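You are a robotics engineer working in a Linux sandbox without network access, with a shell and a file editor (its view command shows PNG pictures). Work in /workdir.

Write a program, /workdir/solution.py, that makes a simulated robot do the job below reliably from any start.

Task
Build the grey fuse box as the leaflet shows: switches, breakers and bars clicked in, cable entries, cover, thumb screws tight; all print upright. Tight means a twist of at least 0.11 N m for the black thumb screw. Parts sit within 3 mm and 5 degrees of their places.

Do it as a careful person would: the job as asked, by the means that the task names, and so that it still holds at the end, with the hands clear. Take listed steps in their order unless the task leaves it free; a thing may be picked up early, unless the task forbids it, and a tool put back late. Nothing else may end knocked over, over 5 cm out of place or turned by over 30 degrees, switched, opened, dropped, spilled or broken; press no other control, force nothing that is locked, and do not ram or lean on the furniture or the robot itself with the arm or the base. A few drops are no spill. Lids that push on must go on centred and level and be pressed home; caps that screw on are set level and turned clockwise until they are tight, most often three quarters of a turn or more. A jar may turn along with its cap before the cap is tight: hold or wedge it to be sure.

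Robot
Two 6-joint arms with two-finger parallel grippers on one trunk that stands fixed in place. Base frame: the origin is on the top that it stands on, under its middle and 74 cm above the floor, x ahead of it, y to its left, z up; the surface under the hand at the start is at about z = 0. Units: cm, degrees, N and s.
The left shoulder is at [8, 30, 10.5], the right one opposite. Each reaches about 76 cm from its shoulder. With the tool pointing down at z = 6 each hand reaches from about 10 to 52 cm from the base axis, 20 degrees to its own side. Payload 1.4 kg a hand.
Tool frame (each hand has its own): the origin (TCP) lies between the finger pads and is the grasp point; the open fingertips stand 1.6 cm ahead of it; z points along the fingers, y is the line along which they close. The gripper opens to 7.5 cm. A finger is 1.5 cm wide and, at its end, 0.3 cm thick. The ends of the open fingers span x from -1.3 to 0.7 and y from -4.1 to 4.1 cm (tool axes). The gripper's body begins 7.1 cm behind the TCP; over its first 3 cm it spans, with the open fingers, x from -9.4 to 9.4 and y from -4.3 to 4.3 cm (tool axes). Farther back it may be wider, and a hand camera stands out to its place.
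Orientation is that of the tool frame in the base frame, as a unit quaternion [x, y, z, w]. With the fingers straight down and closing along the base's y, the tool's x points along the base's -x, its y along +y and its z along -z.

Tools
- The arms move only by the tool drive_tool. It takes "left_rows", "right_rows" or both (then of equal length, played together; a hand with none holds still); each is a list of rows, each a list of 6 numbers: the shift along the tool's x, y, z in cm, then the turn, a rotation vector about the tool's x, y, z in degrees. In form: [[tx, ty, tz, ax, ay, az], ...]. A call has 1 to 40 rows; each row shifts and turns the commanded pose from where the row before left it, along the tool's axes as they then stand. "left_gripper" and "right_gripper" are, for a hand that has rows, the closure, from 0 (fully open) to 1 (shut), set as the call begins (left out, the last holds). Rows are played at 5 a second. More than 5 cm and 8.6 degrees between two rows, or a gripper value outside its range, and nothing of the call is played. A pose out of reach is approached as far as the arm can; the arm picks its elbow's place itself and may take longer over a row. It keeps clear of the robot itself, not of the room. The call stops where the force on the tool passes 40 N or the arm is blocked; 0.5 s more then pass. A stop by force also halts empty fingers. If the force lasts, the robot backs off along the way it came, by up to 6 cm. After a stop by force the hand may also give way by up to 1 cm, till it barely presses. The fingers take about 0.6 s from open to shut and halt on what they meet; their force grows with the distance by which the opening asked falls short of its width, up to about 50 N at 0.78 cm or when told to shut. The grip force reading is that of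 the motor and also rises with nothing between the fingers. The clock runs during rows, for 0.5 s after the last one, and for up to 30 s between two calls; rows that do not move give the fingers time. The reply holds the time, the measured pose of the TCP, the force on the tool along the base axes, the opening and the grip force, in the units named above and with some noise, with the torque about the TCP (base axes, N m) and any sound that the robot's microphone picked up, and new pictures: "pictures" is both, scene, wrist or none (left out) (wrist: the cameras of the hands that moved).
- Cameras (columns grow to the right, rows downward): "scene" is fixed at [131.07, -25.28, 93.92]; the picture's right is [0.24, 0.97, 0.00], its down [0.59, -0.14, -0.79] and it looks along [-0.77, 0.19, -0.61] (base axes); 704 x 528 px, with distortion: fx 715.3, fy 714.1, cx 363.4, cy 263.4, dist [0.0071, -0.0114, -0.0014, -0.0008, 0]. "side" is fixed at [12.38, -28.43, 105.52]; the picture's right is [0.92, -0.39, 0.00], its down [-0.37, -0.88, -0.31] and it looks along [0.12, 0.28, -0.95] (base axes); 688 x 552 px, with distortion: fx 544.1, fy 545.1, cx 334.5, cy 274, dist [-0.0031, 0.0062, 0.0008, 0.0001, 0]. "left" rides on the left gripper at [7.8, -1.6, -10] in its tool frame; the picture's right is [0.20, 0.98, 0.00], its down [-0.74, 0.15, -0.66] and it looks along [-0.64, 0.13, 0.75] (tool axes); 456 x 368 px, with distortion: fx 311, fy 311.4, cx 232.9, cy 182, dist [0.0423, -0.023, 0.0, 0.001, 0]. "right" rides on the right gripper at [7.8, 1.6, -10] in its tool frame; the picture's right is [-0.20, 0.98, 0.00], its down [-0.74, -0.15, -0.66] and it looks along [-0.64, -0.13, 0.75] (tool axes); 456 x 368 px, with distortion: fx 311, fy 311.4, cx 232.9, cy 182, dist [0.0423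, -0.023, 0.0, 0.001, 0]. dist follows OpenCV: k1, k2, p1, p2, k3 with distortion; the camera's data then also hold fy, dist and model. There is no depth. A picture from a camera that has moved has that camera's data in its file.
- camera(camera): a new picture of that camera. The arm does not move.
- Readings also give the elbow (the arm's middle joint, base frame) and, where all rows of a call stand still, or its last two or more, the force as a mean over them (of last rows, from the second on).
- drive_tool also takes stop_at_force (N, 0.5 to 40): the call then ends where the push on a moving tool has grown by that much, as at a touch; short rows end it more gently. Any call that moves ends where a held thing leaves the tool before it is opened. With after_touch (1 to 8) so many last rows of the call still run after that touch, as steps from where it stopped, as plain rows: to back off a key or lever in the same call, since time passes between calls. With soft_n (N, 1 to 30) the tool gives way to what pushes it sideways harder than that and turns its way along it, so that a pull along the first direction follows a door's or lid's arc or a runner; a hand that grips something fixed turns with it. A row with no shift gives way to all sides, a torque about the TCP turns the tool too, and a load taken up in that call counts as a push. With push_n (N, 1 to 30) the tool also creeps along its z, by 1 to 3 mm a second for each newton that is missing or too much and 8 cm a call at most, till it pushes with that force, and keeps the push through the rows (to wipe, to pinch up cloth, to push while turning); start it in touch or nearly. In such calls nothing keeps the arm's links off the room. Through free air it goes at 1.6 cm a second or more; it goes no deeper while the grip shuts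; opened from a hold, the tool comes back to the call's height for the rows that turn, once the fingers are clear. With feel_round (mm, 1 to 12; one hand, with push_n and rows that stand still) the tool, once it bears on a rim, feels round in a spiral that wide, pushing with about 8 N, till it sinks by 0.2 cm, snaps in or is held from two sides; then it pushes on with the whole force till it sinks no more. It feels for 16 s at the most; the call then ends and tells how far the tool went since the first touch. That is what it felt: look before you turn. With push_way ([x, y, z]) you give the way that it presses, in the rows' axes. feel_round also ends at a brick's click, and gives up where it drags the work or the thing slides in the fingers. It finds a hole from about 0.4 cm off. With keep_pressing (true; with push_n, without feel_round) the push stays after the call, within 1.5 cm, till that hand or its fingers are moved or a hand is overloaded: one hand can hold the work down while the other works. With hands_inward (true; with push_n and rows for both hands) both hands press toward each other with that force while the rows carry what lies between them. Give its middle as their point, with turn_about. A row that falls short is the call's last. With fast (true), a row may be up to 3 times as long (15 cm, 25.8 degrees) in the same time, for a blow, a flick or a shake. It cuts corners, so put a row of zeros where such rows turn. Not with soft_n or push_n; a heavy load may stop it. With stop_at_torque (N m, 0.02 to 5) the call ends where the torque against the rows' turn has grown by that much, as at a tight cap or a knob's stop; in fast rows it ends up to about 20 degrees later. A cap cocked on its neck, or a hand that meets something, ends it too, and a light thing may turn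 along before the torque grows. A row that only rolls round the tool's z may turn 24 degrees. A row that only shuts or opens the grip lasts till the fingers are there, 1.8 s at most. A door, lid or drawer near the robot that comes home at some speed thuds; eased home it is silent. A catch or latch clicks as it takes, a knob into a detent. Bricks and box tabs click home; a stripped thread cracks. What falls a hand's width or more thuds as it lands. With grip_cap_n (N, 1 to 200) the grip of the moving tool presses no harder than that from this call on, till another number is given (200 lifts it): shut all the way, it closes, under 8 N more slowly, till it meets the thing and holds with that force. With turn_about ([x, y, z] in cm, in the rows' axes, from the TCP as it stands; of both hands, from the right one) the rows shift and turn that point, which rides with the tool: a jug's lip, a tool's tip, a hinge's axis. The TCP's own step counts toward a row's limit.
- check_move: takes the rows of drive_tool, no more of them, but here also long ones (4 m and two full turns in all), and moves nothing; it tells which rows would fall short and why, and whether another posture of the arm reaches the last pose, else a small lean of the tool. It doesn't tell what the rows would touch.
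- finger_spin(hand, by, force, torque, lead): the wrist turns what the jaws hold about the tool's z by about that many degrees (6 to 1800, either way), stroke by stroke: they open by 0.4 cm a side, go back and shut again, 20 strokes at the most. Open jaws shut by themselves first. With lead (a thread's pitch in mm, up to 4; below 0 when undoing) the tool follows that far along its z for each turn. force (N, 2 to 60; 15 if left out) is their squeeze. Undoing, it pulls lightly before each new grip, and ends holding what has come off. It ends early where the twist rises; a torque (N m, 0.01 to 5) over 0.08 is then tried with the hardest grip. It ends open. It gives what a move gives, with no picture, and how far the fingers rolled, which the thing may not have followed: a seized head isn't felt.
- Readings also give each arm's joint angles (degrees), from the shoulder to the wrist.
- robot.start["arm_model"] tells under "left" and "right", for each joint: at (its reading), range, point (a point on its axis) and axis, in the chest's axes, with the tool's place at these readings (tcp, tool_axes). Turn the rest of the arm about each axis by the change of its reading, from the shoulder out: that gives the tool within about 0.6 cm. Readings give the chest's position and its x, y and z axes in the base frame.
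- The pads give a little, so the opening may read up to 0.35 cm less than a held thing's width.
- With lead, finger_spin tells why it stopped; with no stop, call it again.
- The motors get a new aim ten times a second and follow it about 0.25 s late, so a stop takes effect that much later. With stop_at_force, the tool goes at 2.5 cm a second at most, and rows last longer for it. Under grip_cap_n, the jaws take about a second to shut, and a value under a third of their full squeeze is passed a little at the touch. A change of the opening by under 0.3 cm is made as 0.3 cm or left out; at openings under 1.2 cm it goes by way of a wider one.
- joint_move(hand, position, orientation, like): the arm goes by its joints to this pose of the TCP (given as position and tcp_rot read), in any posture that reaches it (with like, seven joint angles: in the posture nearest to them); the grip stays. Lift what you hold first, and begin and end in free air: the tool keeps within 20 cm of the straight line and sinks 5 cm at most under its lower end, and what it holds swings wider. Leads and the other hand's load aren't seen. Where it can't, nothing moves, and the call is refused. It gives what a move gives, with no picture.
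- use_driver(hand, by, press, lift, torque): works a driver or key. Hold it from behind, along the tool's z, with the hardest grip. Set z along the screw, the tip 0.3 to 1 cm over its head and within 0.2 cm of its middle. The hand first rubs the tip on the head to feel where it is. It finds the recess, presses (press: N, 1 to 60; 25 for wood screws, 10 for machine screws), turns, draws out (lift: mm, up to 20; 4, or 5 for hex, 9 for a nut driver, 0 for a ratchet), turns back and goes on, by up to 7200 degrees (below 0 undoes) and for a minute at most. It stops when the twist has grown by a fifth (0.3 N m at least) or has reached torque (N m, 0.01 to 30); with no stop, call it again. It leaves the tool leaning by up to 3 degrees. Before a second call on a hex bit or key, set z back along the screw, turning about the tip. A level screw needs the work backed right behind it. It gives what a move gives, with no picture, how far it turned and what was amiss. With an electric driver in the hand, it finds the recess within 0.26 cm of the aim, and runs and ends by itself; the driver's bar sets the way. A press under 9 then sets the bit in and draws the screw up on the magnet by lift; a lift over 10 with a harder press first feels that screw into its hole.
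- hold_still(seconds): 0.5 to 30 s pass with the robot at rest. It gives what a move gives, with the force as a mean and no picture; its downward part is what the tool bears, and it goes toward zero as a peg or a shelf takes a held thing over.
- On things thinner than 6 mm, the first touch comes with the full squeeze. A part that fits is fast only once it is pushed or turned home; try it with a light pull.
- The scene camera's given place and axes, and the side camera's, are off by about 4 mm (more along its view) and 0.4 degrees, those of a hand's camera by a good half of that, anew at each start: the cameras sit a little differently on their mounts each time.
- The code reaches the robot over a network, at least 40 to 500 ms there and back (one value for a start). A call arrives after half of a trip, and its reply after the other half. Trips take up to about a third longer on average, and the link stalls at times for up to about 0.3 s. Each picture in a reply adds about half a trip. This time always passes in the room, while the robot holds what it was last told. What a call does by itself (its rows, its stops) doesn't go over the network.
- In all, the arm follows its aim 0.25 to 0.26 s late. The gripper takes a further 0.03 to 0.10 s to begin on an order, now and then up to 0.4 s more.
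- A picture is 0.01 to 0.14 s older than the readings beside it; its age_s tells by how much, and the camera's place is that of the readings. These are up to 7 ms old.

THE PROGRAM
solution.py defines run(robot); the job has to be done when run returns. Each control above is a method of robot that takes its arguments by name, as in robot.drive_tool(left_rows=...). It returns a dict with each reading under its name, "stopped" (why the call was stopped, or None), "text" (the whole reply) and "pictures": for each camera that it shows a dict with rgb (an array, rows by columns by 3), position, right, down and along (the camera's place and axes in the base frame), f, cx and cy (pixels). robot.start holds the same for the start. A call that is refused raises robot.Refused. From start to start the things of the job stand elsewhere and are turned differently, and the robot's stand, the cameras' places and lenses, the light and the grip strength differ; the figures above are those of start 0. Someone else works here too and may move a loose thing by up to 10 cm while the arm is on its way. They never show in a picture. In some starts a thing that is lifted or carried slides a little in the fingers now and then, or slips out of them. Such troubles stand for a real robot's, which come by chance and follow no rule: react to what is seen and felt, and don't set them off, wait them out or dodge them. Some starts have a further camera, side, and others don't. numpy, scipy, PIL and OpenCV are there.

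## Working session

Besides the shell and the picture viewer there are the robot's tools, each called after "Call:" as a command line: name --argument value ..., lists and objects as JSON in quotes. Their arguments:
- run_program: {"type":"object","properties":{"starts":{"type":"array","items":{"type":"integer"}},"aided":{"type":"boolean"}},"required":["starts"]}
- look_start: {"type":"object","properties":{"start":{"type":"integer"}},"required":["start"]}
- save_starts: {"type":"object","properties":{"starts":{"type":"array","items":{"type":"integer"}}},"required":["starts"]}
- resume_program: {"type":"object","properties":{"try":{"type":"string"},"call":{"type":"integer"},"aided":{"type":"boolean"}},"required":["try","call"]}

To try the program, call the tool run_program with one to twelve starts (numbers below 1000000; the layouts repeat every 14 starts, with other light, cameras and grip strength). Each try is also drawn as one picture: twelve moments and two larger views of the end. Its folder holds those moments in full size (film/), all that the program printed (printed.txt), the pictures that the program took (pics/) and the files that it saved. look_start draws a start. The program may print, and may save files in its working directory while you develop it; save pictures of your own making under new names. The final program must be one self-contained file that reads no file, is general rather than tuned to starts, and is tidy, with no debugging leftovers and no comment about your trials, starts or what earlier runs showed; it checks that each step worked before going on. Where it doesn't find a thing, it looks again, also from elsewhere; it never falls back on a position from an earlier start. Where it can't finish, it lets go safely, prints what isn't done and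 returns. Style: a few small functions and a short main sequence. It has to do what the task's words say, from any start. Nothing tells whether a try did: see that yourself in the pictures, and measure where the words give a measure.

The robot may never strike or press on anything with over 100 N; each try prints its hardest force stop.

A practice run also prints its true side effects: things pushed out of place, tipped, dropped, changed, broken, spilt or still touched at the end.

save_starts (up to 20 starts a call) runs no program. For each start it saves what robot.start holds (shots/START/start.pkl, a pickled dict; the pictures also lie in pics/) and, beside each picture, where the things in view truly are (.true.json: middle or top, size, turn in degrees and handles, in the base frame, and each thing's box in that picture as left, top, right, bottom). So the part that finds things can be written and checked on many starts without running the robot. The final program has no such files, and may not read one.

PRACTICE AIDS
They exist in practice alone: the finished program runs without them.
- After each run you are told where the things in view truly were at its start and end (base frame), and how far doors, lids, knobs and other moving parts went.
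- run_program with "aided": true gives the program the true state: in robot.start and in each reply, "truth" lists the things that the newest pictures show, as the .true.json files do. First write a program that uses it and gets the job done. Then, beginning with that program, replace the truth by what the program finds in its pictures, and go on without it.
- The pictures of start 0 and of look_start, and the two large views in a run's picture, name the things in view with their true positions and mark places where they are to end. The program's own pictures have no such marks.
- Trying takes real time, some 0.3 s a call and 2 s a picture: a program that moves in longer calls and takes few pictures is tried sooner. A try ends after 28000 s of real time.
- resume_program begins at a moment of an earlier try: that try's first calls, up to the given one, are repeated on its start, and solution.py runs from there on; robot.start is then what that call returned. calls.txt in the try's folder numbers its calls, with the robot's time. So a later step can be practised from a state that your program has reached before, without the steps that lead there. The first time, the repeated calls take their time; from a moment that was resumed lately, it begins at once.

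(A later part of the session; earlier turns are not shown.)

```bash
cd /workdir; cat src/a_geo.py src/b_shape.py src/c_view.py
```

```text
"""Builds the kitchen fuse box with two arms and their hand cameras.

Units are cm, degrees and N; poses are 4x4 matrices. Every part is a small solid model that is
fitted to the edges in the hand pictures. Sightings of the box calibrate the arms as they work.
"""
import contextlib
import enum
import functools
import itertools
from types import SimpleNamespace

import cv2
import numpy as np
from scipy.linalg import block_diag
from scipy.optimize import least_squares
from scipy.sparse import coo_matrix, csgraph
from scipy.spatial import ConvexHull
from scipy.spatial.transform import Rotation


class Trouble(Exception):
    """A step did not work."""


# ---------------------------------------------------------------- poses and arm geometry

X, Y, Z = np.eye(3)
SHOULDER = {"left": np.array([6, 30, 10.5]), "right": np.array([6, -30, 10.5])}
UPPER_ARM, FOREARM, WRIST, ELBOW_BEND = 26.41, 25.22, 7.46, 13.82
WRIST_TO_TCP = np.array([4.39, 0, 16.6])
JOINT_MIN = np.array([-148, -88, 2, -88, -88, -118])
JOINT_MAX = np.array([148, 118, 175, 88, 88, 118])
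STIFFNESS = np.radians([8000, 8000, 8000, 1000, 1000, 1000])  # N cm per degree
OPENING = 7.5


def turn(axis, angle=1):
    """Rotation matrices for one angle or an array of angles about an axis."""
    vector = np.multiply.outer(angle, np.asarray(axis, float))
    return Rotation.from_rotvec(vector.reshape(-1, 3), degrees=True).as_matrix().reshape(vector.shape + (3,))


def angles(rotation):
    return Rotation.from_matrix(rotation).as_rotvec(degrees=True)


def pose(rotation=np.eye(3), place=(0, 0, 0)):
    out = np.zeros(np.broadcast_shapes(np.shape(rotation)[:-2], np.shape(place)[:-1]) + (4, 4))
    out[..., :3, :3], out[..., :3, 3], out[..., 3, 3] = rotation, place, 1
    return out


def shift(x=0, y=0, z=0):
    return pose(place=(x, y, z))


inv = np.linalg.inv
norm = functools.partial(np.linalg.norm, axis=-1)


def carry(frame, points):
    """Points given in a frame (or in each of many frames), seen from outside it."""
    moved = np.atleast_2d(points) @ np.swapaxes(frame[..., :3, :3], -1, -2) + frame[..., None, :3, 3]
    return moved if np.ndim(points) > 1 else moved[..., 0, :]


def twist(frame):
    return np.concatenate([frame[..., :3, 3], angles(frame[..., :3, :3])], -1)


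def unit(angle):
    """Direction in the arm's plane, so many degrees outward from straight up."""
    angle = np.radians(angle)
    return np.stack([np.sin(angle), 0 * angle, np.cos(angle)], -1)


def links(shoulder, q):
    """Elbow point, wrist frame and tool frame for joint angles q."""
    base = pose(turn(Z, q[..., 0]), shoulder)
    pitch = q[..., 1:4].sum(-1)
    elbow = 2 * X + UPPER_ARM * unit(q[..., 1])
    centre = elbow + FOREARM * unit(q[..., 1] + q[..., 2] - ELBOW_BEND) + WRIST * unit(pitch)
    wrist = base @ pose(turn(Y, pitch), centre)
    tool = wrist @ pose(turn(X, q[..., 4]) @ turn(Z, q[..., 5])) @ pose(place=WRIST_TO_TCP)
    return (base @ pose(place=elbow))[..., :3, 3], wrist, tool


def forward(shoulder, q):
    return links(shoulder, q)[2]


def joints(shoulder, tool):
    """Joint angles for tool poses; a pose out of reach gets an elbow angle outside its range."""
    axes = tool[..., :3, :3]
    x, y, z = np.moveaxis(tool[..., :3, 3] - axes @ WRIST_TO_TCP - shoulder, -1, 0)
    heading = np.arctan2(y, x)
    cos, sin = np.cos(heading)[..., None], np.sin(heading)[..., None]
    out, across = cos * axes[..., 0, :] + sin * axes[..., 1, :], cos * axes[..., 1, :] - sin * axes[..., 0, :]
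    pitch = np.arctan2(out[..., 2], axes[..., 2, 2]) % (2 * np.pi)
    reach, rise = np.hypot(x, y) - 2 - WRIST * np.sin(pitch), z - WRIST * np.cos(pitch)
    bend = np.arccos(np.clip((reach ** 2 + rise ** 2 - UPPER_ARM ** 2 - FOREARM ** 2) / (2 * UPPER_ARM * FOREARM), -1, 1))
    lean = np.arctan2(reach, rise) - np.arctan2(FOREARM * np.sin(bend), UPPER_ARM + FOREARM * np.cos(bend))
    elbow = np.where(bend > 0.1, bend + np.radians(ELBOW_BEND), -1)
    return np.degrees(np.stack([heading, lean, elbow, pitch - lean - elbow, -np.arcsin(across[..., 2].clip(-1, 1)),
                                np.arctan2(across[..., 0], across[..., 1])], -1))


def slack(q):
    """Degrees left to the nearest joint limit."""
    return np.minimum(q - JOINT_MIN, JOINT_MAX - q).min(-1)


# ---------------------------------------------------------------- solid models

def block(x0, x1, y0, y1, z0, z1):
    return np.array(list(itertools.product((x0, x1), (y0, y1), (z0, z1))), float)


def slab(half_x, half_y, z0, z1, x=0, y=0):
    return block(x - half_x, x + half_x, y - half_y, y + half_y, z0, z1)


def drum(radius, z0, z1, x=0, y=0, sides=12):
    ring = carry(pose(turn(Z, np.arange(sides) * 360 / sides)), radius * X * 2 / (1 + np.cos(np.pi / sides)))
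    return np.r_[ring + (x, y, z0), ring + (x, y, z1)]


def prism(axis, start, end, profile):
    return np.array([np.insert(corner, axis, at) for at in (start, end) for corner in np.array(profile, float)])


class Shape:
    """Convex solids with a colour each: their face planes, and points along their edges."""

    def __init__(self, solids, spacing=0.3):
        self.solids = solids
        planes, self.first, colours, self.edges = [], [], [], []
        for number, (corners, colour) in enumerate(solids):
            hull = ConvexHull(corners)
            same = np.abs(hull.equations[:, None] - hull.equations).max(2) < 1e-5
            kept, face = np.unique(same.argmax(1), return_inverse=True)
            face += len(planes)
            self.first.append(len(planes))
            planes += list(hull.equations[kept])
            colours += [colour] * len(kept)
            for (one, corner), other in np.ndenumerate(hull.neighbors):
                if face[one] < face[other]:
                    a, b = np.delete(hull.simplices[one], corner)
                    count = max(1, round(norm(corners[a] - corners[b]) / spacing))
                    self.edges += [(number, a, b, (k + 0.5) / count, face[one], face[other]) for k in range(count)]
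        self.planes, self.colours = np.array(planes), np.array(colours, float)
        self.faces = np.array([edge[4:] for edge in self.edges])
        self.points, self.tangents = self.edge_points(solids)
        self.corners = np.concatenate([corners for corners, _ in solids])
        self.centre = (self.corners.min(0) + self.corners.max(0)) / 2
        self.radius = norm(self.corners - self.centre).max()

    def edge_points(self, solids):
        a, b = (np.array([solids[edge[0]][0][edge[end]] for edge in self.edges]) for end in (1, 2))
        return a + (b - a) * [[edge[3]] for edge in self.edges], (b - a) / norm(b - a)[:, None]

    def distance(self, points):
        """How far points lie outside the shape (a lower bound; negative inside)."""
        heights = points @ self.planes[:, :3].T + self.planes[:, 3]
        return np.maximum.reduceat(heights, self.first, axis=-1).min(-1)


def cast(items, origins, rays):
    """First hits of rays on (shape, pose) items: distance, normal, colour and item number."""
    depth, owner = np.full(len(rays), np.inf), np.full(len(rays), -1)
    normal, colour = np.zeros((2, len(rays), 3))
    for number, (shape, place) in enumerate(items):
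        near = np.flatnonzero(norm(np.cross(carry(place, shape.centre) - origins, rays)) < shape.radius * norm(rays))
        if not len(near):
            continue
        normals = (place[:3, :3] @ shape.planes[:, :3].T).astype(np.float32)
        start = origins if origins.ndim == 1 else origins[near]
        slope = rays[near].astype(np.float32) @ normals + np.float32(1e-9)
        cross = ((place[:3, 3] - start) @ normals - shape.planes[:, 3]).astype(np.float32) / slope
        enter = np.where(slope < 0, cross, -np.inf)
        inside = np.maximum.reduceat(enter, shape.first, axis=1)
        outside = np.minimum.reduceat(np.where(slope > 0, cross, np.inf), shape.first, axis=1)
        hit = np.where((inside <= outside) & (inside > 0), inside, np.inf).min(1)
        closer = hit < depth[near]
        face, near = (enter[closer] == hit[closer, None]).argmax(1), near[closer]
        depth[near], normal[near], colour[near], owner[near] = hit[closer], normals.T[face], shape.colours[face], number
    return depth, normal, colour, owner


# ---------------------------------------------------------------- fitting models to pictures

WOOD, BRASS, ZINC = (175, 140, 95), (210, 150, 40), (145, 145, 140)
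Hue = enum.IntEnum("Hue", "WOOD PALE DARK BLUE GREEN YELLOW RED")
OPPONENT = np.array([[0.33, 0.34, 0.33], [1, 0, -1], [-0.7, 1.4, -0.7]], np.float32)


def tones(rgb):
    """Brightness, red against blue and green against both, on a log scale."""
    return np.log(np.asarray(rgb, np.float32) + 25) @ OPPONENT.T


def hues(tone):
    """Names tones by the nearest of the kit's colours; brightness counts from that of the wood."""
    light, warm, green = np.moveaxis(tone, -1, 0)
    rules = (warm < -np.maximum(0.2, green), (green < -0.15) & (warm > 0.3),
             warm > np.where(green > 0.25, 0.3, 0.62), green > 0.35, warm > 0.17, light < -0.15)
    return np.select(rules, (Hue.BLUE, Hue.RED, Hue.YELLOW, Hue.GREEN, Hue.WOOD, Hue.DARK), Hue.PALE)


def hue_of(colour):
    return hues(tones(colour) - (tones(WOOD)[0], 0, 0))


def likeness(slope, step):
    """How strongly a change of tone speaks for an edge; where the expected step is large, its sign counts."""
    return np.where(np.abs(step) > (0.3, 0.25, 0.25), slope * np.sign(step), 0.6 * np.abs(slope)).sum(-1)


def painted(outlines, size):
    mask = np.zeros(size[::-1], np.uint8)
    for spots in outlines:
        cv2.fillConvexPoly(mask, cv2.convexHull(np.int32(4 * spots)), 1, shift=2)
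    return mask


class View:
    """An undistorted picture of a hand camera, with the state of the arm that took it."""

    def __init__(self, picture, arm):
        self.focal, self.middle = np.array([picture["f"], picture["fy"]]), np.array([picture["cx"], picture["cy"]])
        lens = np.r_[np.c_[np.diag(self.focal), self.middle], [Z]]
        self.size = np.array(picture["rgb"].shape[1::-1])
        sources = cv2.initUndistortRectifyMap(lens, np.array(picture["dist"], float), None, lens, self.size.tolist(), cv2.CV_32FC1)
        rgb = cv2.remap(np.float32(picture["rgb"]), *sources, cv2.INTER_LINEAR, borderMode=cv2.BORDER_REPLICATE)
        self.rgb = cv2.GaussianBlur(rgb, (0, 0), 0.5)
        self.arm, self.reading, self.width = arm, arm.reading, arm.width
        self.aim()
        self.fingers = self.silhouette([self.hand])

    def aim(self):
        """Places the camera by the arm's present calibration."""
        self.tool = forward(self.arm.shoulder, self.reading + self.arm.offsets)
        self.camera = self.tool @ self.arm.mount
        self.eye, self.hand = self.camera[:3, 3], (hand_shape(self.width, 0.12), self.tool)

    def pixels(self, points):
        local = (points - self.eye) @ self.camera[:3, :3]
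        return local[..., :2] / np.maximum(local[..., 2:], 0.1) * self.focal + self.middle

    def rays(self, pixels):
        flat = (pixels - self.middle) / self.focal
        return np.concatenate([flat, np.ones_like(flat[..., :1])], -1) @ self.camera[:3, :3].T

    def depth(self, points):
        return (points - self.eye) @ self.camera[:3, 2]

    def at_height(self, pixels, height):
        rays = self.rays(pixels)
        return self.eye + rays * ((height - self.eye[2]) / np.minimum(rays[..., 2:], -0.01))

    def inside(self, pixels, border=4):
        return ((pixels > border) & (pixels < self.size - 1 - border)).all(-1)

    def shows(self, item):
        """The share of an item that is in the picture and clear of the fingers."""
        spots = self.pixels(carry(item[1], item[0].points))
        x, y = spots[self.inside(spots)].astype(int).T
        return (self.fingers[y, x] == 0).sum() / len(spots)

    def silhouette(self, items):
        return painted([self.pixels(carry(place, corners)) for shape, place in items for corners, _ in shape.solids], self.size)

    def render(self, items, pixels):
        return cast(items, self.eye, self.rays(pixels))

    def tone(self):
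        """Tones with the colour cast taken out by the grey fingers, and brightness against that of the wood."""
        tone = tones(cv2.GaussianBlur(self.rgb, (0, 0), 0.8))
        tone -= np.median(tone[cv2.erode(self.fingers, np.ones((21, 21))) > 0], 0)
        wood = (self.fingers == 0) & (tone[..., 1] > 0.2) & (tone[..., 1] < 0.5)
        tone[..., 0] -= np.median(tone[wood, 0]) if wood.mean() > 0.03 else 0.6
        return tone

    def hue(self):
        return hues(self.tone).astype(np.uint8)

    def hue_votes(self, item, others):
        """For each hue: how many pixels of an item do have it, and how many should. Shiny metal has no vote."""
        shape, place = item
        corners = np.clip(self.pixels(carry(place, shape.corners)), 3, self.size - 4)
        grid = np.stack(np.meshgrid(*np.linspace(corners.min(0), corners.max(0), 36).T), -1).reshape(-1, 2).round()
        _, normal, colour, owner = self.render([item, self.hand] + others, grid)
        own = (owner == 0) & (colour != BRASS).any(1) & (colour != ZINC).any(1)
        (x, y), hue, upward = grid[own].astype(int).T, hue_of(colour[own]), normal[own, 2] > 0.7
        seen, light = self.hue[y, x], self.tone[y, x, 0]
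        shaded = (hue != Hue.DARK) & ~upward & (light < -0.15) & (seen <= Hue.DARK)
        shining = (hue == Hue.DARK) & (seen == Hue.PALE) & (light < 0.1) | (hue == Hue.YELLOW) & (light > 0.45)
        return np.array([np.bincount(hue, weights, 8) for weights in ((seen == hue) | shaded | shining, None)])

    def outline(self, item, others):
        """The edge points of an item that should show, with their normals and steps in tone."""
        shape, place = item
        points = carry(place, shape.points)
        at = self.pixels(points)
        facing = shape.planes @ np.r_[carry(inv(place), self.eye), 1] > 0
        index = np.flatnonzero(facing[shape.faces].any(1) & self.inside(at))
        points, at = points[index], at[index]
        away = self.depth(points)
        along = self.pixels(points + 0.01 * shape.tangents[index] @ place[:3, :3].T) - at
        across = along[:, ::-1] * (-1, 1) / (norm(along)[:, None] + 1e-9)
        sides = self.render([item] + others, np.r_[at - 0.3 * across, at + 0.3 * across])
        depth, normal, colour, owner = (value.reshape(2, len(at), *value.shape[1:]) for value in sides)
        lit = colour * np.interp(normal[..., 2:], (-1, 0, 1), (0.45, 0.55, 1))
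        tone = tones(np.where(owner[..., None] < 0, WOOD, lit))
        behind = np.clip(depth - away, -9, 9)
        shown = (np.abs(behind) < 0.25).any(0) & (behind > -0.4).all(0) & (norm(along) * away > 0.002 * self.focal[0])
        real = (np.abs(tone[1] - tone[0]).max(1) > 0.12) | ((normal[0] * normal[1]).sum(1) < 0.8) | (behind.max(0) > 0.5)
        keep = shown & real
        return index[keep], at[keep], across[keep], (tone[1] - tone[0])[keep]

    def find_edges(self, item, others, reach):
        """Edge points of an item, their normals, where along these the picture's edges lie, the trust in each, and how clear it should be."""
        index, at, across, step = self.outline(item, others)
        if not len(index):
            return item[0].points[index], across, *np.zeros((3, 0))
        offsets = np.arange(-reach - 1.5, reach + 1.51, 0.5)
        line = at[:, None] + offsets[:, None] * across[:, None]
        rgb = sum(cv2.remap(self.rgb, (line + k * (across[:, None, ::-1] * (1, -1))).astype(np.float32), None,
                            cv2.INTER_LINEAR, borderMode=cv2.BORDER_REPLICATE) for k in (-1.2, 0, 1.2)) / 3
        slope = (rgb[:, 6:] - rgb[:, :-6]) / (rgb.mean(1, keepdims=True) + 25) @ OPPONENT.T
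        strength = likeness(slope, step[:, None])
        before, here, after, offsets = strength[:, :-2], strength[:, 1:-1], strength[:, 2:], offsets[4:-4]
        merit = ((here >= before) & (here > after) & (here > 0)) * here / (np.abs(here) + 0.15) * np.exp(-0.5 * (offsets / reach) ** 2)
        best = np.arange(len(at)), merit.argmax(1)
        fine = (before[best] - after[best]) / np.minimum(before[best] - 2 * here[best] + after[best], -1e-6)
        found = (at * across).sum(1) + offsets[best[1]] + 0.25 * fine.clip(-1, 1)
        trust = (merit[best] > 0) * np.clip((here[best] - 0.04) / 0.2, 0, 1)
        return item[0].points[index], across, found, trust, np.clip(np.abs(step).max(1) / 0.6, 0.5, 1) ** 2

    def likeliest(self, item, others, reach, swing=0):
        """A few level shifts and turns of an item, within a reach and a swing, that lay its edges well on the picture's."""
        index, _, across, step = (value[::len(value) // 200 + 1] for value in self.outline(item, others + [self.hand]))
        grain = 2.5 * norm(self.eye - item[1][:3, 3]) / self.focal[0]
        steps, places, scores = np.arange(-reach, reach, grain), [], []
        for yaw, x in itertools.product(range(-swing, swing + 1, 2), steps if len(index) else ()):
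            row = pose(turn(Z, yaw) @ item[1][:3, :3], item[1][:3, 3] + x * X + np.outer(steps, Y))
            spots = self.pixels(carry(row, item[0].points[index]))
            before, after = (cv2.remap(self.tone, np.float32(spots + k * across), None, cv2.INTER_LINEAR, borderMode=cv2.BORDER_REPLICATE) for k in (-2, 2))
            places.append(row), scores.append(np.clip(likeness(after - before, step), 0, 0.3).mean(1))
        best = []
        for place in np.reshape(places, (-1, 4, 4))[np.argsort(-np.ravel(scores))[:200]]:
            if all(norm((place - other)[:3, 3]) > 3 * grain for other in best):
                best.append(place)
        return best[:4]

    def leverage(self, points, across, pivot):
        """Pixels that edge points move across their edges per cm of shift and per degree of turn."""
        local = (points - self.eye) @ self.camera[:3, :3]
        pull = np.c_[across, -(across * local[:, :2]).sum(1) / local[:, 2]] * self.focal[0] / local[:, 2:]
        pull = pull @ self.camera[:3, :3].T
        return np.c_[pull, np.radians(np.cross(points - pivot, pull))]


def fit(views, item, others, spread, reaches=(8, 5, 3, 2), axes=np.eye(3), prior=None):
    """Fits an item's pose to the edges in some views; gives its pose in each, and the share of edges confirmed.

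    spread holds the prior's three shifts and three turns along the given axes. Since the arms are not exact,
    the item may lie a little elsewhere in all views but the last."""
    shape, place = item
    prior = place if prior is None else prior
    scale = np.kron(np.eye(2), axes.T) / np.array(spread)[:, None]
    stiffness = 4 * block_diag(scale.T @ scale, np.eye(3 * len(views) - 3) / 0.25 ** 2)
    slips = np.zeros((len(views), 3))
    for reach in reaches:
        edges = [view.find_edges((shape, pose(place=slip) @ place), others + [view.hand] * (view.hand[0] is not shape), reach)
                 for view, slip in zip(views, slips)]
        trust, clear = np.concatenate([edge[3:] for edge in edges], 1)
        if len(trust) < 12:
            return pose(place=slips) @ place, 0.0
        for _ in range(3):
            pivot, rows, miss = carry(place, shape.centre), [], []
            for view, slip, own, (points, across, found, *_) in zip(views, slips, np.eye(len(views)), edges):
                points = carry(place, points) + slip
                lever = view.leverage(points, across, pivot)
                rows.append(np.c_[lever, np.kron(own[:-1], lever[:, :3])])
                miss.append(found - (view.pixels(points) * across).sum(1))
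            rows, miss = np.concatenate(rows), np.concatenate(miss)
            weighted = rows.T * (trust / (1 + (miss / (0.25 * reach)) ** 2) ** 2)
            back = np.r_[carry(prior, shape.centre) - pivot, angles(prior[:3, :3] @ place[:3, :3].T), -slips[:-1].ravel()]
            move = np.linalg.solve(weighted @ rows + stiffness, weighted @ miss + stiffness @ back)
            place = pose(turn(move[3:6]), pivot + move[:3]) @ pose(place=-pivot) @ place
            slips[:-1] += move[6:].reshape(-1, 3)
    return pose(place=slips) @ place, float(np.average(trust * (np.abs(miss) < 1.2), weights=clear))


def hue_agreement(views, shape, places, others):
    """The mean over an item's hues of the share that does show; small patches count almost like large ones."""
    good, total = sum(view.hue_votes((shape, place), others) for view, place in zip(views, places))
    return float(np.average(good / (total + 1e-9), weights=np.minimum(total, 0.1 * total.sum()) + 1e-9))
```

```bash
cd /workdir; cat src/d_kit.py src/e_room.py
```

```text
# ---------------------------------------------------------------- the kit
# Every model has its origin in the middle of its underside; print reads along +x with +y up.

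GREY, WHITE, STEEL, BLACK = (190, 188, 180), (235, 230, 215), (225, 225, 225), (45, 45, 45)
BLUE, GREEN, YELLOW, RED = (50, 100, 200), (45, 135, 55), (230, 185, 35), (200, 40, 40)
BOARD_TOP = 1.2
POSTS = ((-9.5, -7), (9.5, 7))
SOCKETS = {BLUE: -5.8, GREEN: 2.8}


def box_solids():
    solids = [(slab(11.2, 9.2, 0, 0.4), GREY), (block(-11.5, 11.5, 9.2, 9.5, 0, 3.6), GREY),
              (block(-2.2, 2.2, -9.5, -9.2, 0, 3.6), GREY), (slab(10, 1.75, 1.3, 1.4), STEEL)]
    solids += [(slab(0.7, 0.25, 1.35, 1.41, 2.5 * k), (90, 85, 80)) for k in range(-3, 4)]
    for s, post in zip((-1, 1), POSTS):
        stop = [(s * 8.16, 1.4), (s * 9, 1.4), (s * 9, 3.7), (s * 8.45, 3.7), (s * 8.16, 3.3)]
        solids += [(block(s * 11.5, s * 11.2, -9.2, 9.2, 0, 3.6), GREY), (block(s * 5.8, s * 11.5, -9.5, -9.2, 0, 3.6), GREY),
                   (block(s * 2.2, s * 5.8, -9.5, -9.2, 0, 0.8), GREY), (prism(1, -2, 2, stop), (100, 100, 100)),
                   (drum(0.8, 0.4, 6, *post), GREY), (drum(0.3, 5.9, 6.01, *post, sides=8), BLACK)]
        for colour, x in SOCKETS.items():
            solids += [(slab(3.85, 0.13, 0.4, 0.86, x, 6.7 + s * 0.93), colour), (slab(0.13, 0.8, 0.4, 0.86, x + s * 3.72, 6.7), colour)]
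    return solids


def cover_solids():
    sign = prism(2, 2.6, 2.71, [(-1.45, -8.7), (1.45, -8.7), (0, -6.05)])
    solids = [(slab(4.5, 0.5, 2.7, 4.25, 0, -4.6), WHITE), (sign, (150, 120, 25))]
    for s, post in zip((-1, 1), POSTS):
        solids += [(block(-11.5, 11.5, s * 2.37, s * 9.5, 2.4, 2.7), WHITE), (block(s * 8.2, s * 11.5, -2.37, 2.37, 2.4, 2.7), WHITE),
                   (block(s * 11.2, s * 11.5, -9.5, 9.5, 0, 2.4), WHITE), (block(-11.2, 11.2, s * 9.2, s * 9.5, 0, 2.4), WHITE),
                   (drum(0.35, 2.6, 2.71, *post, sides=8), BLACK)]
    return solids


def module_solids(half, colour):
    solids = [(slab(half, 4.2, 0.7, 5.1), GREY), (slab(half, 2.26, 5.1, 6.95), GREY),
              (slab(half - 0.24, 0.36, 6.95, 7.56, 0, -1.1), colour), (slab(half - 0.1, 1.18, 6.85, 6.96, 0, 0.85), colour)]
    for s in (-1, 1):
        solids.append((prism(0, -half, half, [(s * 4.2, 0), (s * 4.2, 0.7), (s * 1.8, 0.7), (s * 1.8, 0.45), (s * 2.13, 0)]), GREY))
        solids += [(drum(0.38, 5, 5.11, x, s * 3.3, 8), (150, 150, 145)) for x in ((-0.9, 0.9) if half > 1 else (0,))]
    return solids


def bar_solids(colour):
    return [(np.r_[slab(3.34, 0.54, 0, 0)[::2], slab(3.5, 0.7, 0.24, 1.8)], colour), (slab(3.3, 0.43, 1.8, 2.58), BRASS)]


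def entry_solids():
    solids = [(slab(1.74, 0.22, 0, 2.8), BLACK)]
    for s in (-1, 1):
        solids.append((prism(0, -2.2, 2.2, [(s * 0.7, 0), (s * 0.7, 2.8), (s * 0.22, 2.8), (s * 0.22, 0.4), (s * 0.45, 0)]), BLACK))
        solids += [(drum(radius, s * 0.6, s * depth, x, 1.4)[:, [0, 2, 1]], colour) for x in (-1.02, 1.02)
                   for radius, depth, colour in ((0.72, 0.705, (140, 140, 135)), (0.44, 0.71, BLACK))]
    return solids


def screw_solids():
    return [(drum(1.22, 1.9, 3.1), BLACK), (drum(0.68, 1.5, 1.9), BLACK), (drum(0.24, 0, 1.5), ZINC)]


@functools.cache
def hand_shape(width, swell=0.0):
    """The gripper in its tool frame; swell fattens the fingers so that they safely hide their own edges."""
    tip, knuckle, root, slide = (1.6, -0.6, 0, 0.28), (-1.1, -3.17, 0.12, 0.76), (-4.76, -6.2, 0.29, 2.29), (-6.2, -9.4, 0.36, 2.36)
    solids = [(block(-9, 0.6, -6, 6, -8, -6.3), BLACK)]
    for s, pair in itertools.product((-1, 1), ((tip, knuckle), (knuckle, root), ((-4.76, -9.4, 0.29, 2.29), slide))):
        corners = [(x, s * (width / 2 + y), z + swell) for z, back, inner, outer in pair
                   for x in (0.59 + swell, back - swell) for y in (inner - swell, outer + 2 * swell)]
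        solids.append((np.array(corners), BLACK))
    return Shape(solids)


def tilted(axis, *tilts):
    return turn(axis, np.array(tilts))


class Kind:
    """A sort of part.

    models: its solids in each colour; signs: the hues and attitudes to look for; flip: the axis of a half turn that hardly shows;
    twins: how many turns about z leave it the same; faces: closing axis and extent of what the fingers may pinch;
    rests: attitudes to put it down in, from which it may rock upright; way_in: the point from which it is lowered into its seat;
    sight: the range of angles below the level at which the camera has to see it there;
    forces: the push that seats it, or several for a part that is pressed ever harder till it clicks."""

    def __init__(self, name, count, models, signs=(), flip=None, twins=1, faces=(), rests=(), way_in=3 * Z, sight=(27, 90), forces=(14, 24, 34), spacing=0.3):
        self.name, self.count, self.signs, self.faces, self.sight = name, count, signs, faces, sight
        self.rests, self.way_in, self.forces, self.clicks = rests, way_in, forces, len(forces) > 1
        self.shapes = {colour: Shape(solids, spacing) for colour, solids in models.items()}
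        self.shape = next(iter(self.shapes.values()))
        middle = pose(place=self.shape.centre)
        self.flips = [pose()] + ([] if flip is None else [middle @ pose(turn(flip, 180)) @ inv(middle)])
        self.twins = pose(turn(Z, np.arange(twins) * 360 / twins))


def module_kind(name, count, half, colours):
    signs = {Hue.PALE: tilted(Y, 90)} | {hue_of(colour).item(): tilted(Y, 0) for colour in colours}
    faces = [(1, slab(half, 2.26, 5.1, 6.95)), (2, slab(half, 1.1, 0.7, 6.96, 0, 0.6))] + [(2, slab(half, 0.9, 0, 5.11, 0, y)) for y in (-3.3, 3.3)]
    return Kind(name, count, {colour: module_solids(half, colour) for colour in colours}, signs, flip=Z,
                faces=faces, rests=tilted(Y, 0, 90, -90), way_in=(1, 0, 3.8))


def bar_kind(name, colour):
    faces = [(0, slab(3.5, 0.7, 0.24, 1.8)), (1, slab(1.5, 0.7, 0.6, 1.8)), (1, slab(1.5, 0.43, 1.8, 2.58)), (2, slab(1.5, 0.43, 0, 2.58))]
    return Kind(name, 1, {colour: bar_solids(colour)}, {hue_of(colour).item(): tilted(X, 0, 90)}, twins=2,
                faces=faces, rests=tilted(X, 10, -10, 90, -90), way_in=1.5 * Z, spacing=0.25)


BOX = Kind("box", 1, {GREY: box_solids()}, spacing=0.4)
COVER = Kind("cover", 1, {WHITE: cover_solids()}, {Hue.PALE: tilted(X, 0)}, flip=Z,
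             faces=[(1, slab(1.5, 0.5, 2.7, 4.25, 0, -4.6))], rests=tilted(X, 0), forces=(14,), spacing=0.4)
SWITCH = module_kind("switch", 2, 1.75, (RED, BLACK))
BREAKER = module_kind("breaker", 5, 0.85, (BLUE, YELLOW))
BARS = {BLUE: bar_kind("neutral bar", BLUE), GREEN: bar_kind("earth bar", GREEN)}
ENTRY = Kind("cable entry", 2, {BLACK: entry_solids()}, {Hue.DARK: np.r_[tilted(X, 0, 90), tilted(Y, 20, 90)]}, flip=X, twins=2,
             faces=[(0, slab(2.2, 0.7, 0, 2.8)), (1, slab(1.5, 0.7, 1, 2.8)), (2, slab(1.5, 0.7, 0, 2.8))],
             rests=tilted(X, 10, -10, 90, -90), way_in=3.7 * Z, forces=(20,), spacing=0.2)
SCREW = Kind("thumb screw", 2, {BLACK: screw_solids()}, {Hue.DARK: tilted(X, 0, 61, 93, 140, 180)}, twins=12,
             faces=[(0, slab(1.2, 0.4, 1.9, 3.1)), (0, slab(0.24, 0.3, 0, 1.5))], rests=tilted(X, 61, 93), way_in=2 * Z, sight=(16, 45), forces=(), spacing=0.15)
HOLES = ((29.8, -10.7), (35.3, -10.7))
BOARD = Shape([(slab(38, 14, -BOARD_TOP, 0), WOOD), (slab(4.7, 2, 0, 1.8, 32.55, -10.7), WOOD)]
              + [(drum(0.36, 1.7, 1.81, *hole, sides=8), BLACK) for hole in HOLES], 0.6)
STAND = Shape([(drum(radius, 0, height), BLACK) for radius, height in ((5.2, 5), (4.2, 11), (2.5, 60))]
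              + [(solid, BLACK) for y in (-30, 30) for solid in (drum(4.3, 0, 16, 6, y), slab(4, 10.3, 0, 1, 6.3, y))], 5)

# ---------------------------------------------------------------- keeping clear

def skin(corners, spacing):
    """Points spread over the surface of a convex solid."""
    cloud = [corners]
    for a, b, c in corners[ConvexHull(corners).simplices]:
        count = int(2 * max(norm(b - a), norm(c - a)) / spacing) + 1
        u, v = np.triu_indices(count + 1)
        cloud.append(a + np.outer(u, b - a) / count + np.outer(count - v, c - a) / count)
    cloud = np.concatenate(cloud)
    return np.r_[corners, cloud[np.unique(np.round(cloud / spacing), axis=0, return_index=True)[1]]]


@functools.cache
def hand_cloud(side, width, spacing=1.0):
    """Surface points of a gripper and its camera; the bulky parts carry a margin."""
    eye = -1.6 if side == "left" else 1.6
    fingers = [skin(corners, spacing * (0.3 if corners[:, 2].max() > 1 else 0.6)) for corners, _ in hand_shape(width).solids[1:]]
    bulk = (block(-9.6, 1, -4.7, 4.7, -10, -6.2), drum(3.4, -20, -10, -4.4), slab(2.5, 2.3, -13.5, -8.3, 8, eye), block(-3, 7, -2, 2, -14, -11))
    return np.concatenate(fingers + [skin(corners, spacing) for corners in bulk])


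NO_LOAD = np.zeros((0, 3))
WRIST_CLOUD = np.r_[skin(drum(3.6, -10.5, 3.5)[:, ::-1], 1.5), skin(slab(4, 4.5, -11, 0), 2.0)]


def arm_cloud(arm, q, width, load=NO_LOAD):
    """Surface points of the wrist, the hand and its load, for one or many sets of joint angles."""
    _, wrist, tool = links(arm.shoulder, q)
    cloud = np.r_[hand_cloud(arm.side, width), load]
    return np.concatenate([carry(tool, cloud), carry(wrist, WRIST_CLOUD)], -2)


def folds_up(arm, q):
    """Whether the hand or its camera comes near the arm's own links."""
    elbow, wrist, tool = links(arm.shoulder, q)
    points = carry(tool, np.array([[8, 0, -11], [0, 0, 0], [-8, 0, -7], [0, 5, -6], [0, -5, -6]]))
    near = False
    for start, end, keep in ((arm.shoulder, elbow, 7.0), (elbow, carry(wrist, -WRIST * Z), 6.0)):
        way, away = (end - start)[..., None, :], points - start[..., None, :]
        share = np.clip((away * way).sum(-1) / norm(way) ** 2, 0, 1)
        near = near | (norm(away - share[..., None] * way).min(-1) < keep)
    return near


class Relief:
    """A height map of the bench with the given (shape, pose) items on it."""
    CELL, CORNER, SIZE = 0.2, np.array([-20, -70]), np.array([500, 700])
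    MARGINS = (0.1, 0.2, 0.4, 0.6, 1.0, 2.0)

    def __init__(self, items, height=0):
        self.height = np.zeros(self.SIZE, np.float32) + height
        for shape, place in items:
            cells, tops = self.stamp(shape, place.round(3).tobytes())
            self.height[cells] = np.maximum(self.height[cells], tops)
        discs = [cv2.getStructuringElement(cv2.MORPH_ELLIPSE, (2 * int(margin / self.CELL + 0.01) + 1,) * 2) for margin in self.MARGINS]
        self.layers = np.array([cv2.dilate(self.height, disc).ravel() + np.float32(margin) for margin, disc in zip(self.MARGINS, discs)])

    @classmethod
    @functools.lru_cache(60)
    def stamp(cls, shape, place):
        place = np.frombuffer(place).reshape(4, 4)
        cells = cls.cells(carry(place, shape.corners))
        window = tuple(slice(low, high + 1) for low, high in zip(cells.min(0), cells.max(0)))
        spots = (np.moveaxis(np.mgrid[window], 0, -1) + 0.5) * cls.CELL + cls.CORNER
        tops = [99 - cast([(shape, place)], np.c_[row, np.full(len(row), 99)], np.tile(-Z, (len(row), 1)))[0] for row in spots]
        return window, np.float32(tops)

    @classmethod
    def cells(cls, points):
        return np.clip(((points[..., :2] - cls.CORNER) / cls.CELL).astype(int), 0, cls.SIZE - 1)

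    def under(self, points):
        cells = self.cells(points)
        return self.height[cells[..., 0], cells[..., 1]]

    def gap(self, points):
        """How far some points are above what lies under them or right beside them."""
        cells = self.cells(points)
        return (points[:, 2] - self.layers[2, cells[:, 0] * self.SIZE[1] + cells[:, 1]]).min() + self.MARGINS[2]

    def room(self, clouds):
        """The widest of the margins that each cloud of points keeps; 0 where it touches."""
        cells = self.cells(clouds)
        index = cells[..., 0] * self.SIZE[1] + cells[..., 1]
        return np.r_[0, self.MARGINS][(self.layers.take(index, 1) < np.float32(clouds[..., 2])).all(-1).sum(0)]


def posture(arm, tool):
    """Joint angles for a tool pose; where the wrist cannot bend so far, the hand leans outward about its tip."""
    axis = np.cross(tool[:3, 3] - arm.shoulder, Z)
    q = joints(arm.shoulder, pose(turn(axis / norm(axis), np.arange(0, 60, 1.5)) @ tool[:3, :3], tool[:3, 3]))
    spare = slack(q - arm.offsets)
    return np.clip(q[np.minimum(spare, 2).argmax()], JOINT_MIN + arm.offsets, JOINT_MAX + arm.offsets)


def raised(arm, q, height):
    return posture(arm, shift(z=height) @ forward(arm.shoulder, q))


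def sweep(arm, start, goal, step=4.0):
    """Postures from start (left out) to goal, each a row's length from the one before."""
    move = twist(inv(forward(arm.shoulder, np.linspace(start, goal, 9)[:-1])) @ forward(arm.shoulder, np.linspace(start, goal, 9)[1:]))
    count = int(8 * max(norm(move[:, :3]).max() / step, norm(move[:, 3:]).max() / 8.2)) + 1
    return np.linspace(start, goal, count + 1)[1:]


def route(arm, start, goal, relief, width, load):
    """A way between two postures that rises just enough to pass over everything."""
    def room(path):
        return (relief.room(arm_cloud(arm, path, width, load)) * ~folds_up(arm, path)).min()

    def ladder(q):
        rungs = [(0, q, 2.0)]
        for height in (2, 4, 6, 9, 12, 16):
            rungs.append((height, raised(arm, q, height), min(rungs[-1][2], room(raised(arm, q, height)[None]))))
        return rungs

    best = 0, None, None
    for up, down in sorted(itertools.product(ladder(start), ladder(goal)), key=lambda pair: pair[0][0] + pair[1][0]):
        free = room(np.r_[[up[1]], sweep(arm, up[1], down[1], 2.0)])
        merit = free * (down[2] > 0) * (1 if up[2] else 0.04)
        if merit > best[0]:
            best = merit, up, down
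        if merit >= 2:
            break
    merit, up, down = best
    if not merit:
        raise Trouble("no clear way for the arm")
    legs = [(start, up[1], 2.5)] * (up[0] > 0) + [(up[1], down[1], 4.0)] + [(down[1], goal, 2.5)] * (down[0] > 0)
    return np.concatenate([sweep(arm, *leg) for leg in legs])


def viewpoints(arm, target, distance, relief, earlier=()):
    """Clear postures from which the hand camera shows a point above the fingers: steeply, and unlike earlier views."""
    heading = np.degrees(np.arctan2(*(target - arm.shoulder)[1::-1]))
    choices = itertools.product(range(-135, 136, 15), range(-30, 61, 6), (-30, -15, 0, 15, 30), (0.85, 1, 1.2), (-0.3, 0, 0.3))
    spin, lean, roll, scale, aside = np.array(list(choices)).T
    axes = turn(Z, heading) @ turn(X, roll) @ turn(Y, 180 - lean) @ turn(Z, spin)
    ray = (axes @ arm.mount[:3, :3] @ (np.outer(aside, X) + (0, -0.25, 1))[..., None])[..., 0]
    ray /= norm(ray)[:, None]
    q = joints(arm.shoulder, pose(axes, target - axes @ arm.mount[:3, 3] - distance * scale[:, None] * ray))
    cost = np.degrees(np.arccos(-ray[:, 2])) + 0.15 * np.abs(q - arm.q).max(1) + 0.1 * np.abs(roll) + 60 * (np.abs(scale - 1) + np.abs(aside))
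    for view in earlier:
        cost += 3 * np.maximum(0, 35 - np.degrees(np.arccos(np.minimum(ray @ (target - view.eye) / norm(target - view.eye), 1))))
    usable = (slack(q - arm.offsets) > 4) & ~folds_up(arm, q)
    for index in np.argsort(cost):
        if usable[index] and relief.room(arm_cloud(arm, q[index], OPENING)) >= 2 and arm.may_take([q[index]]):
            yield q[index]
```

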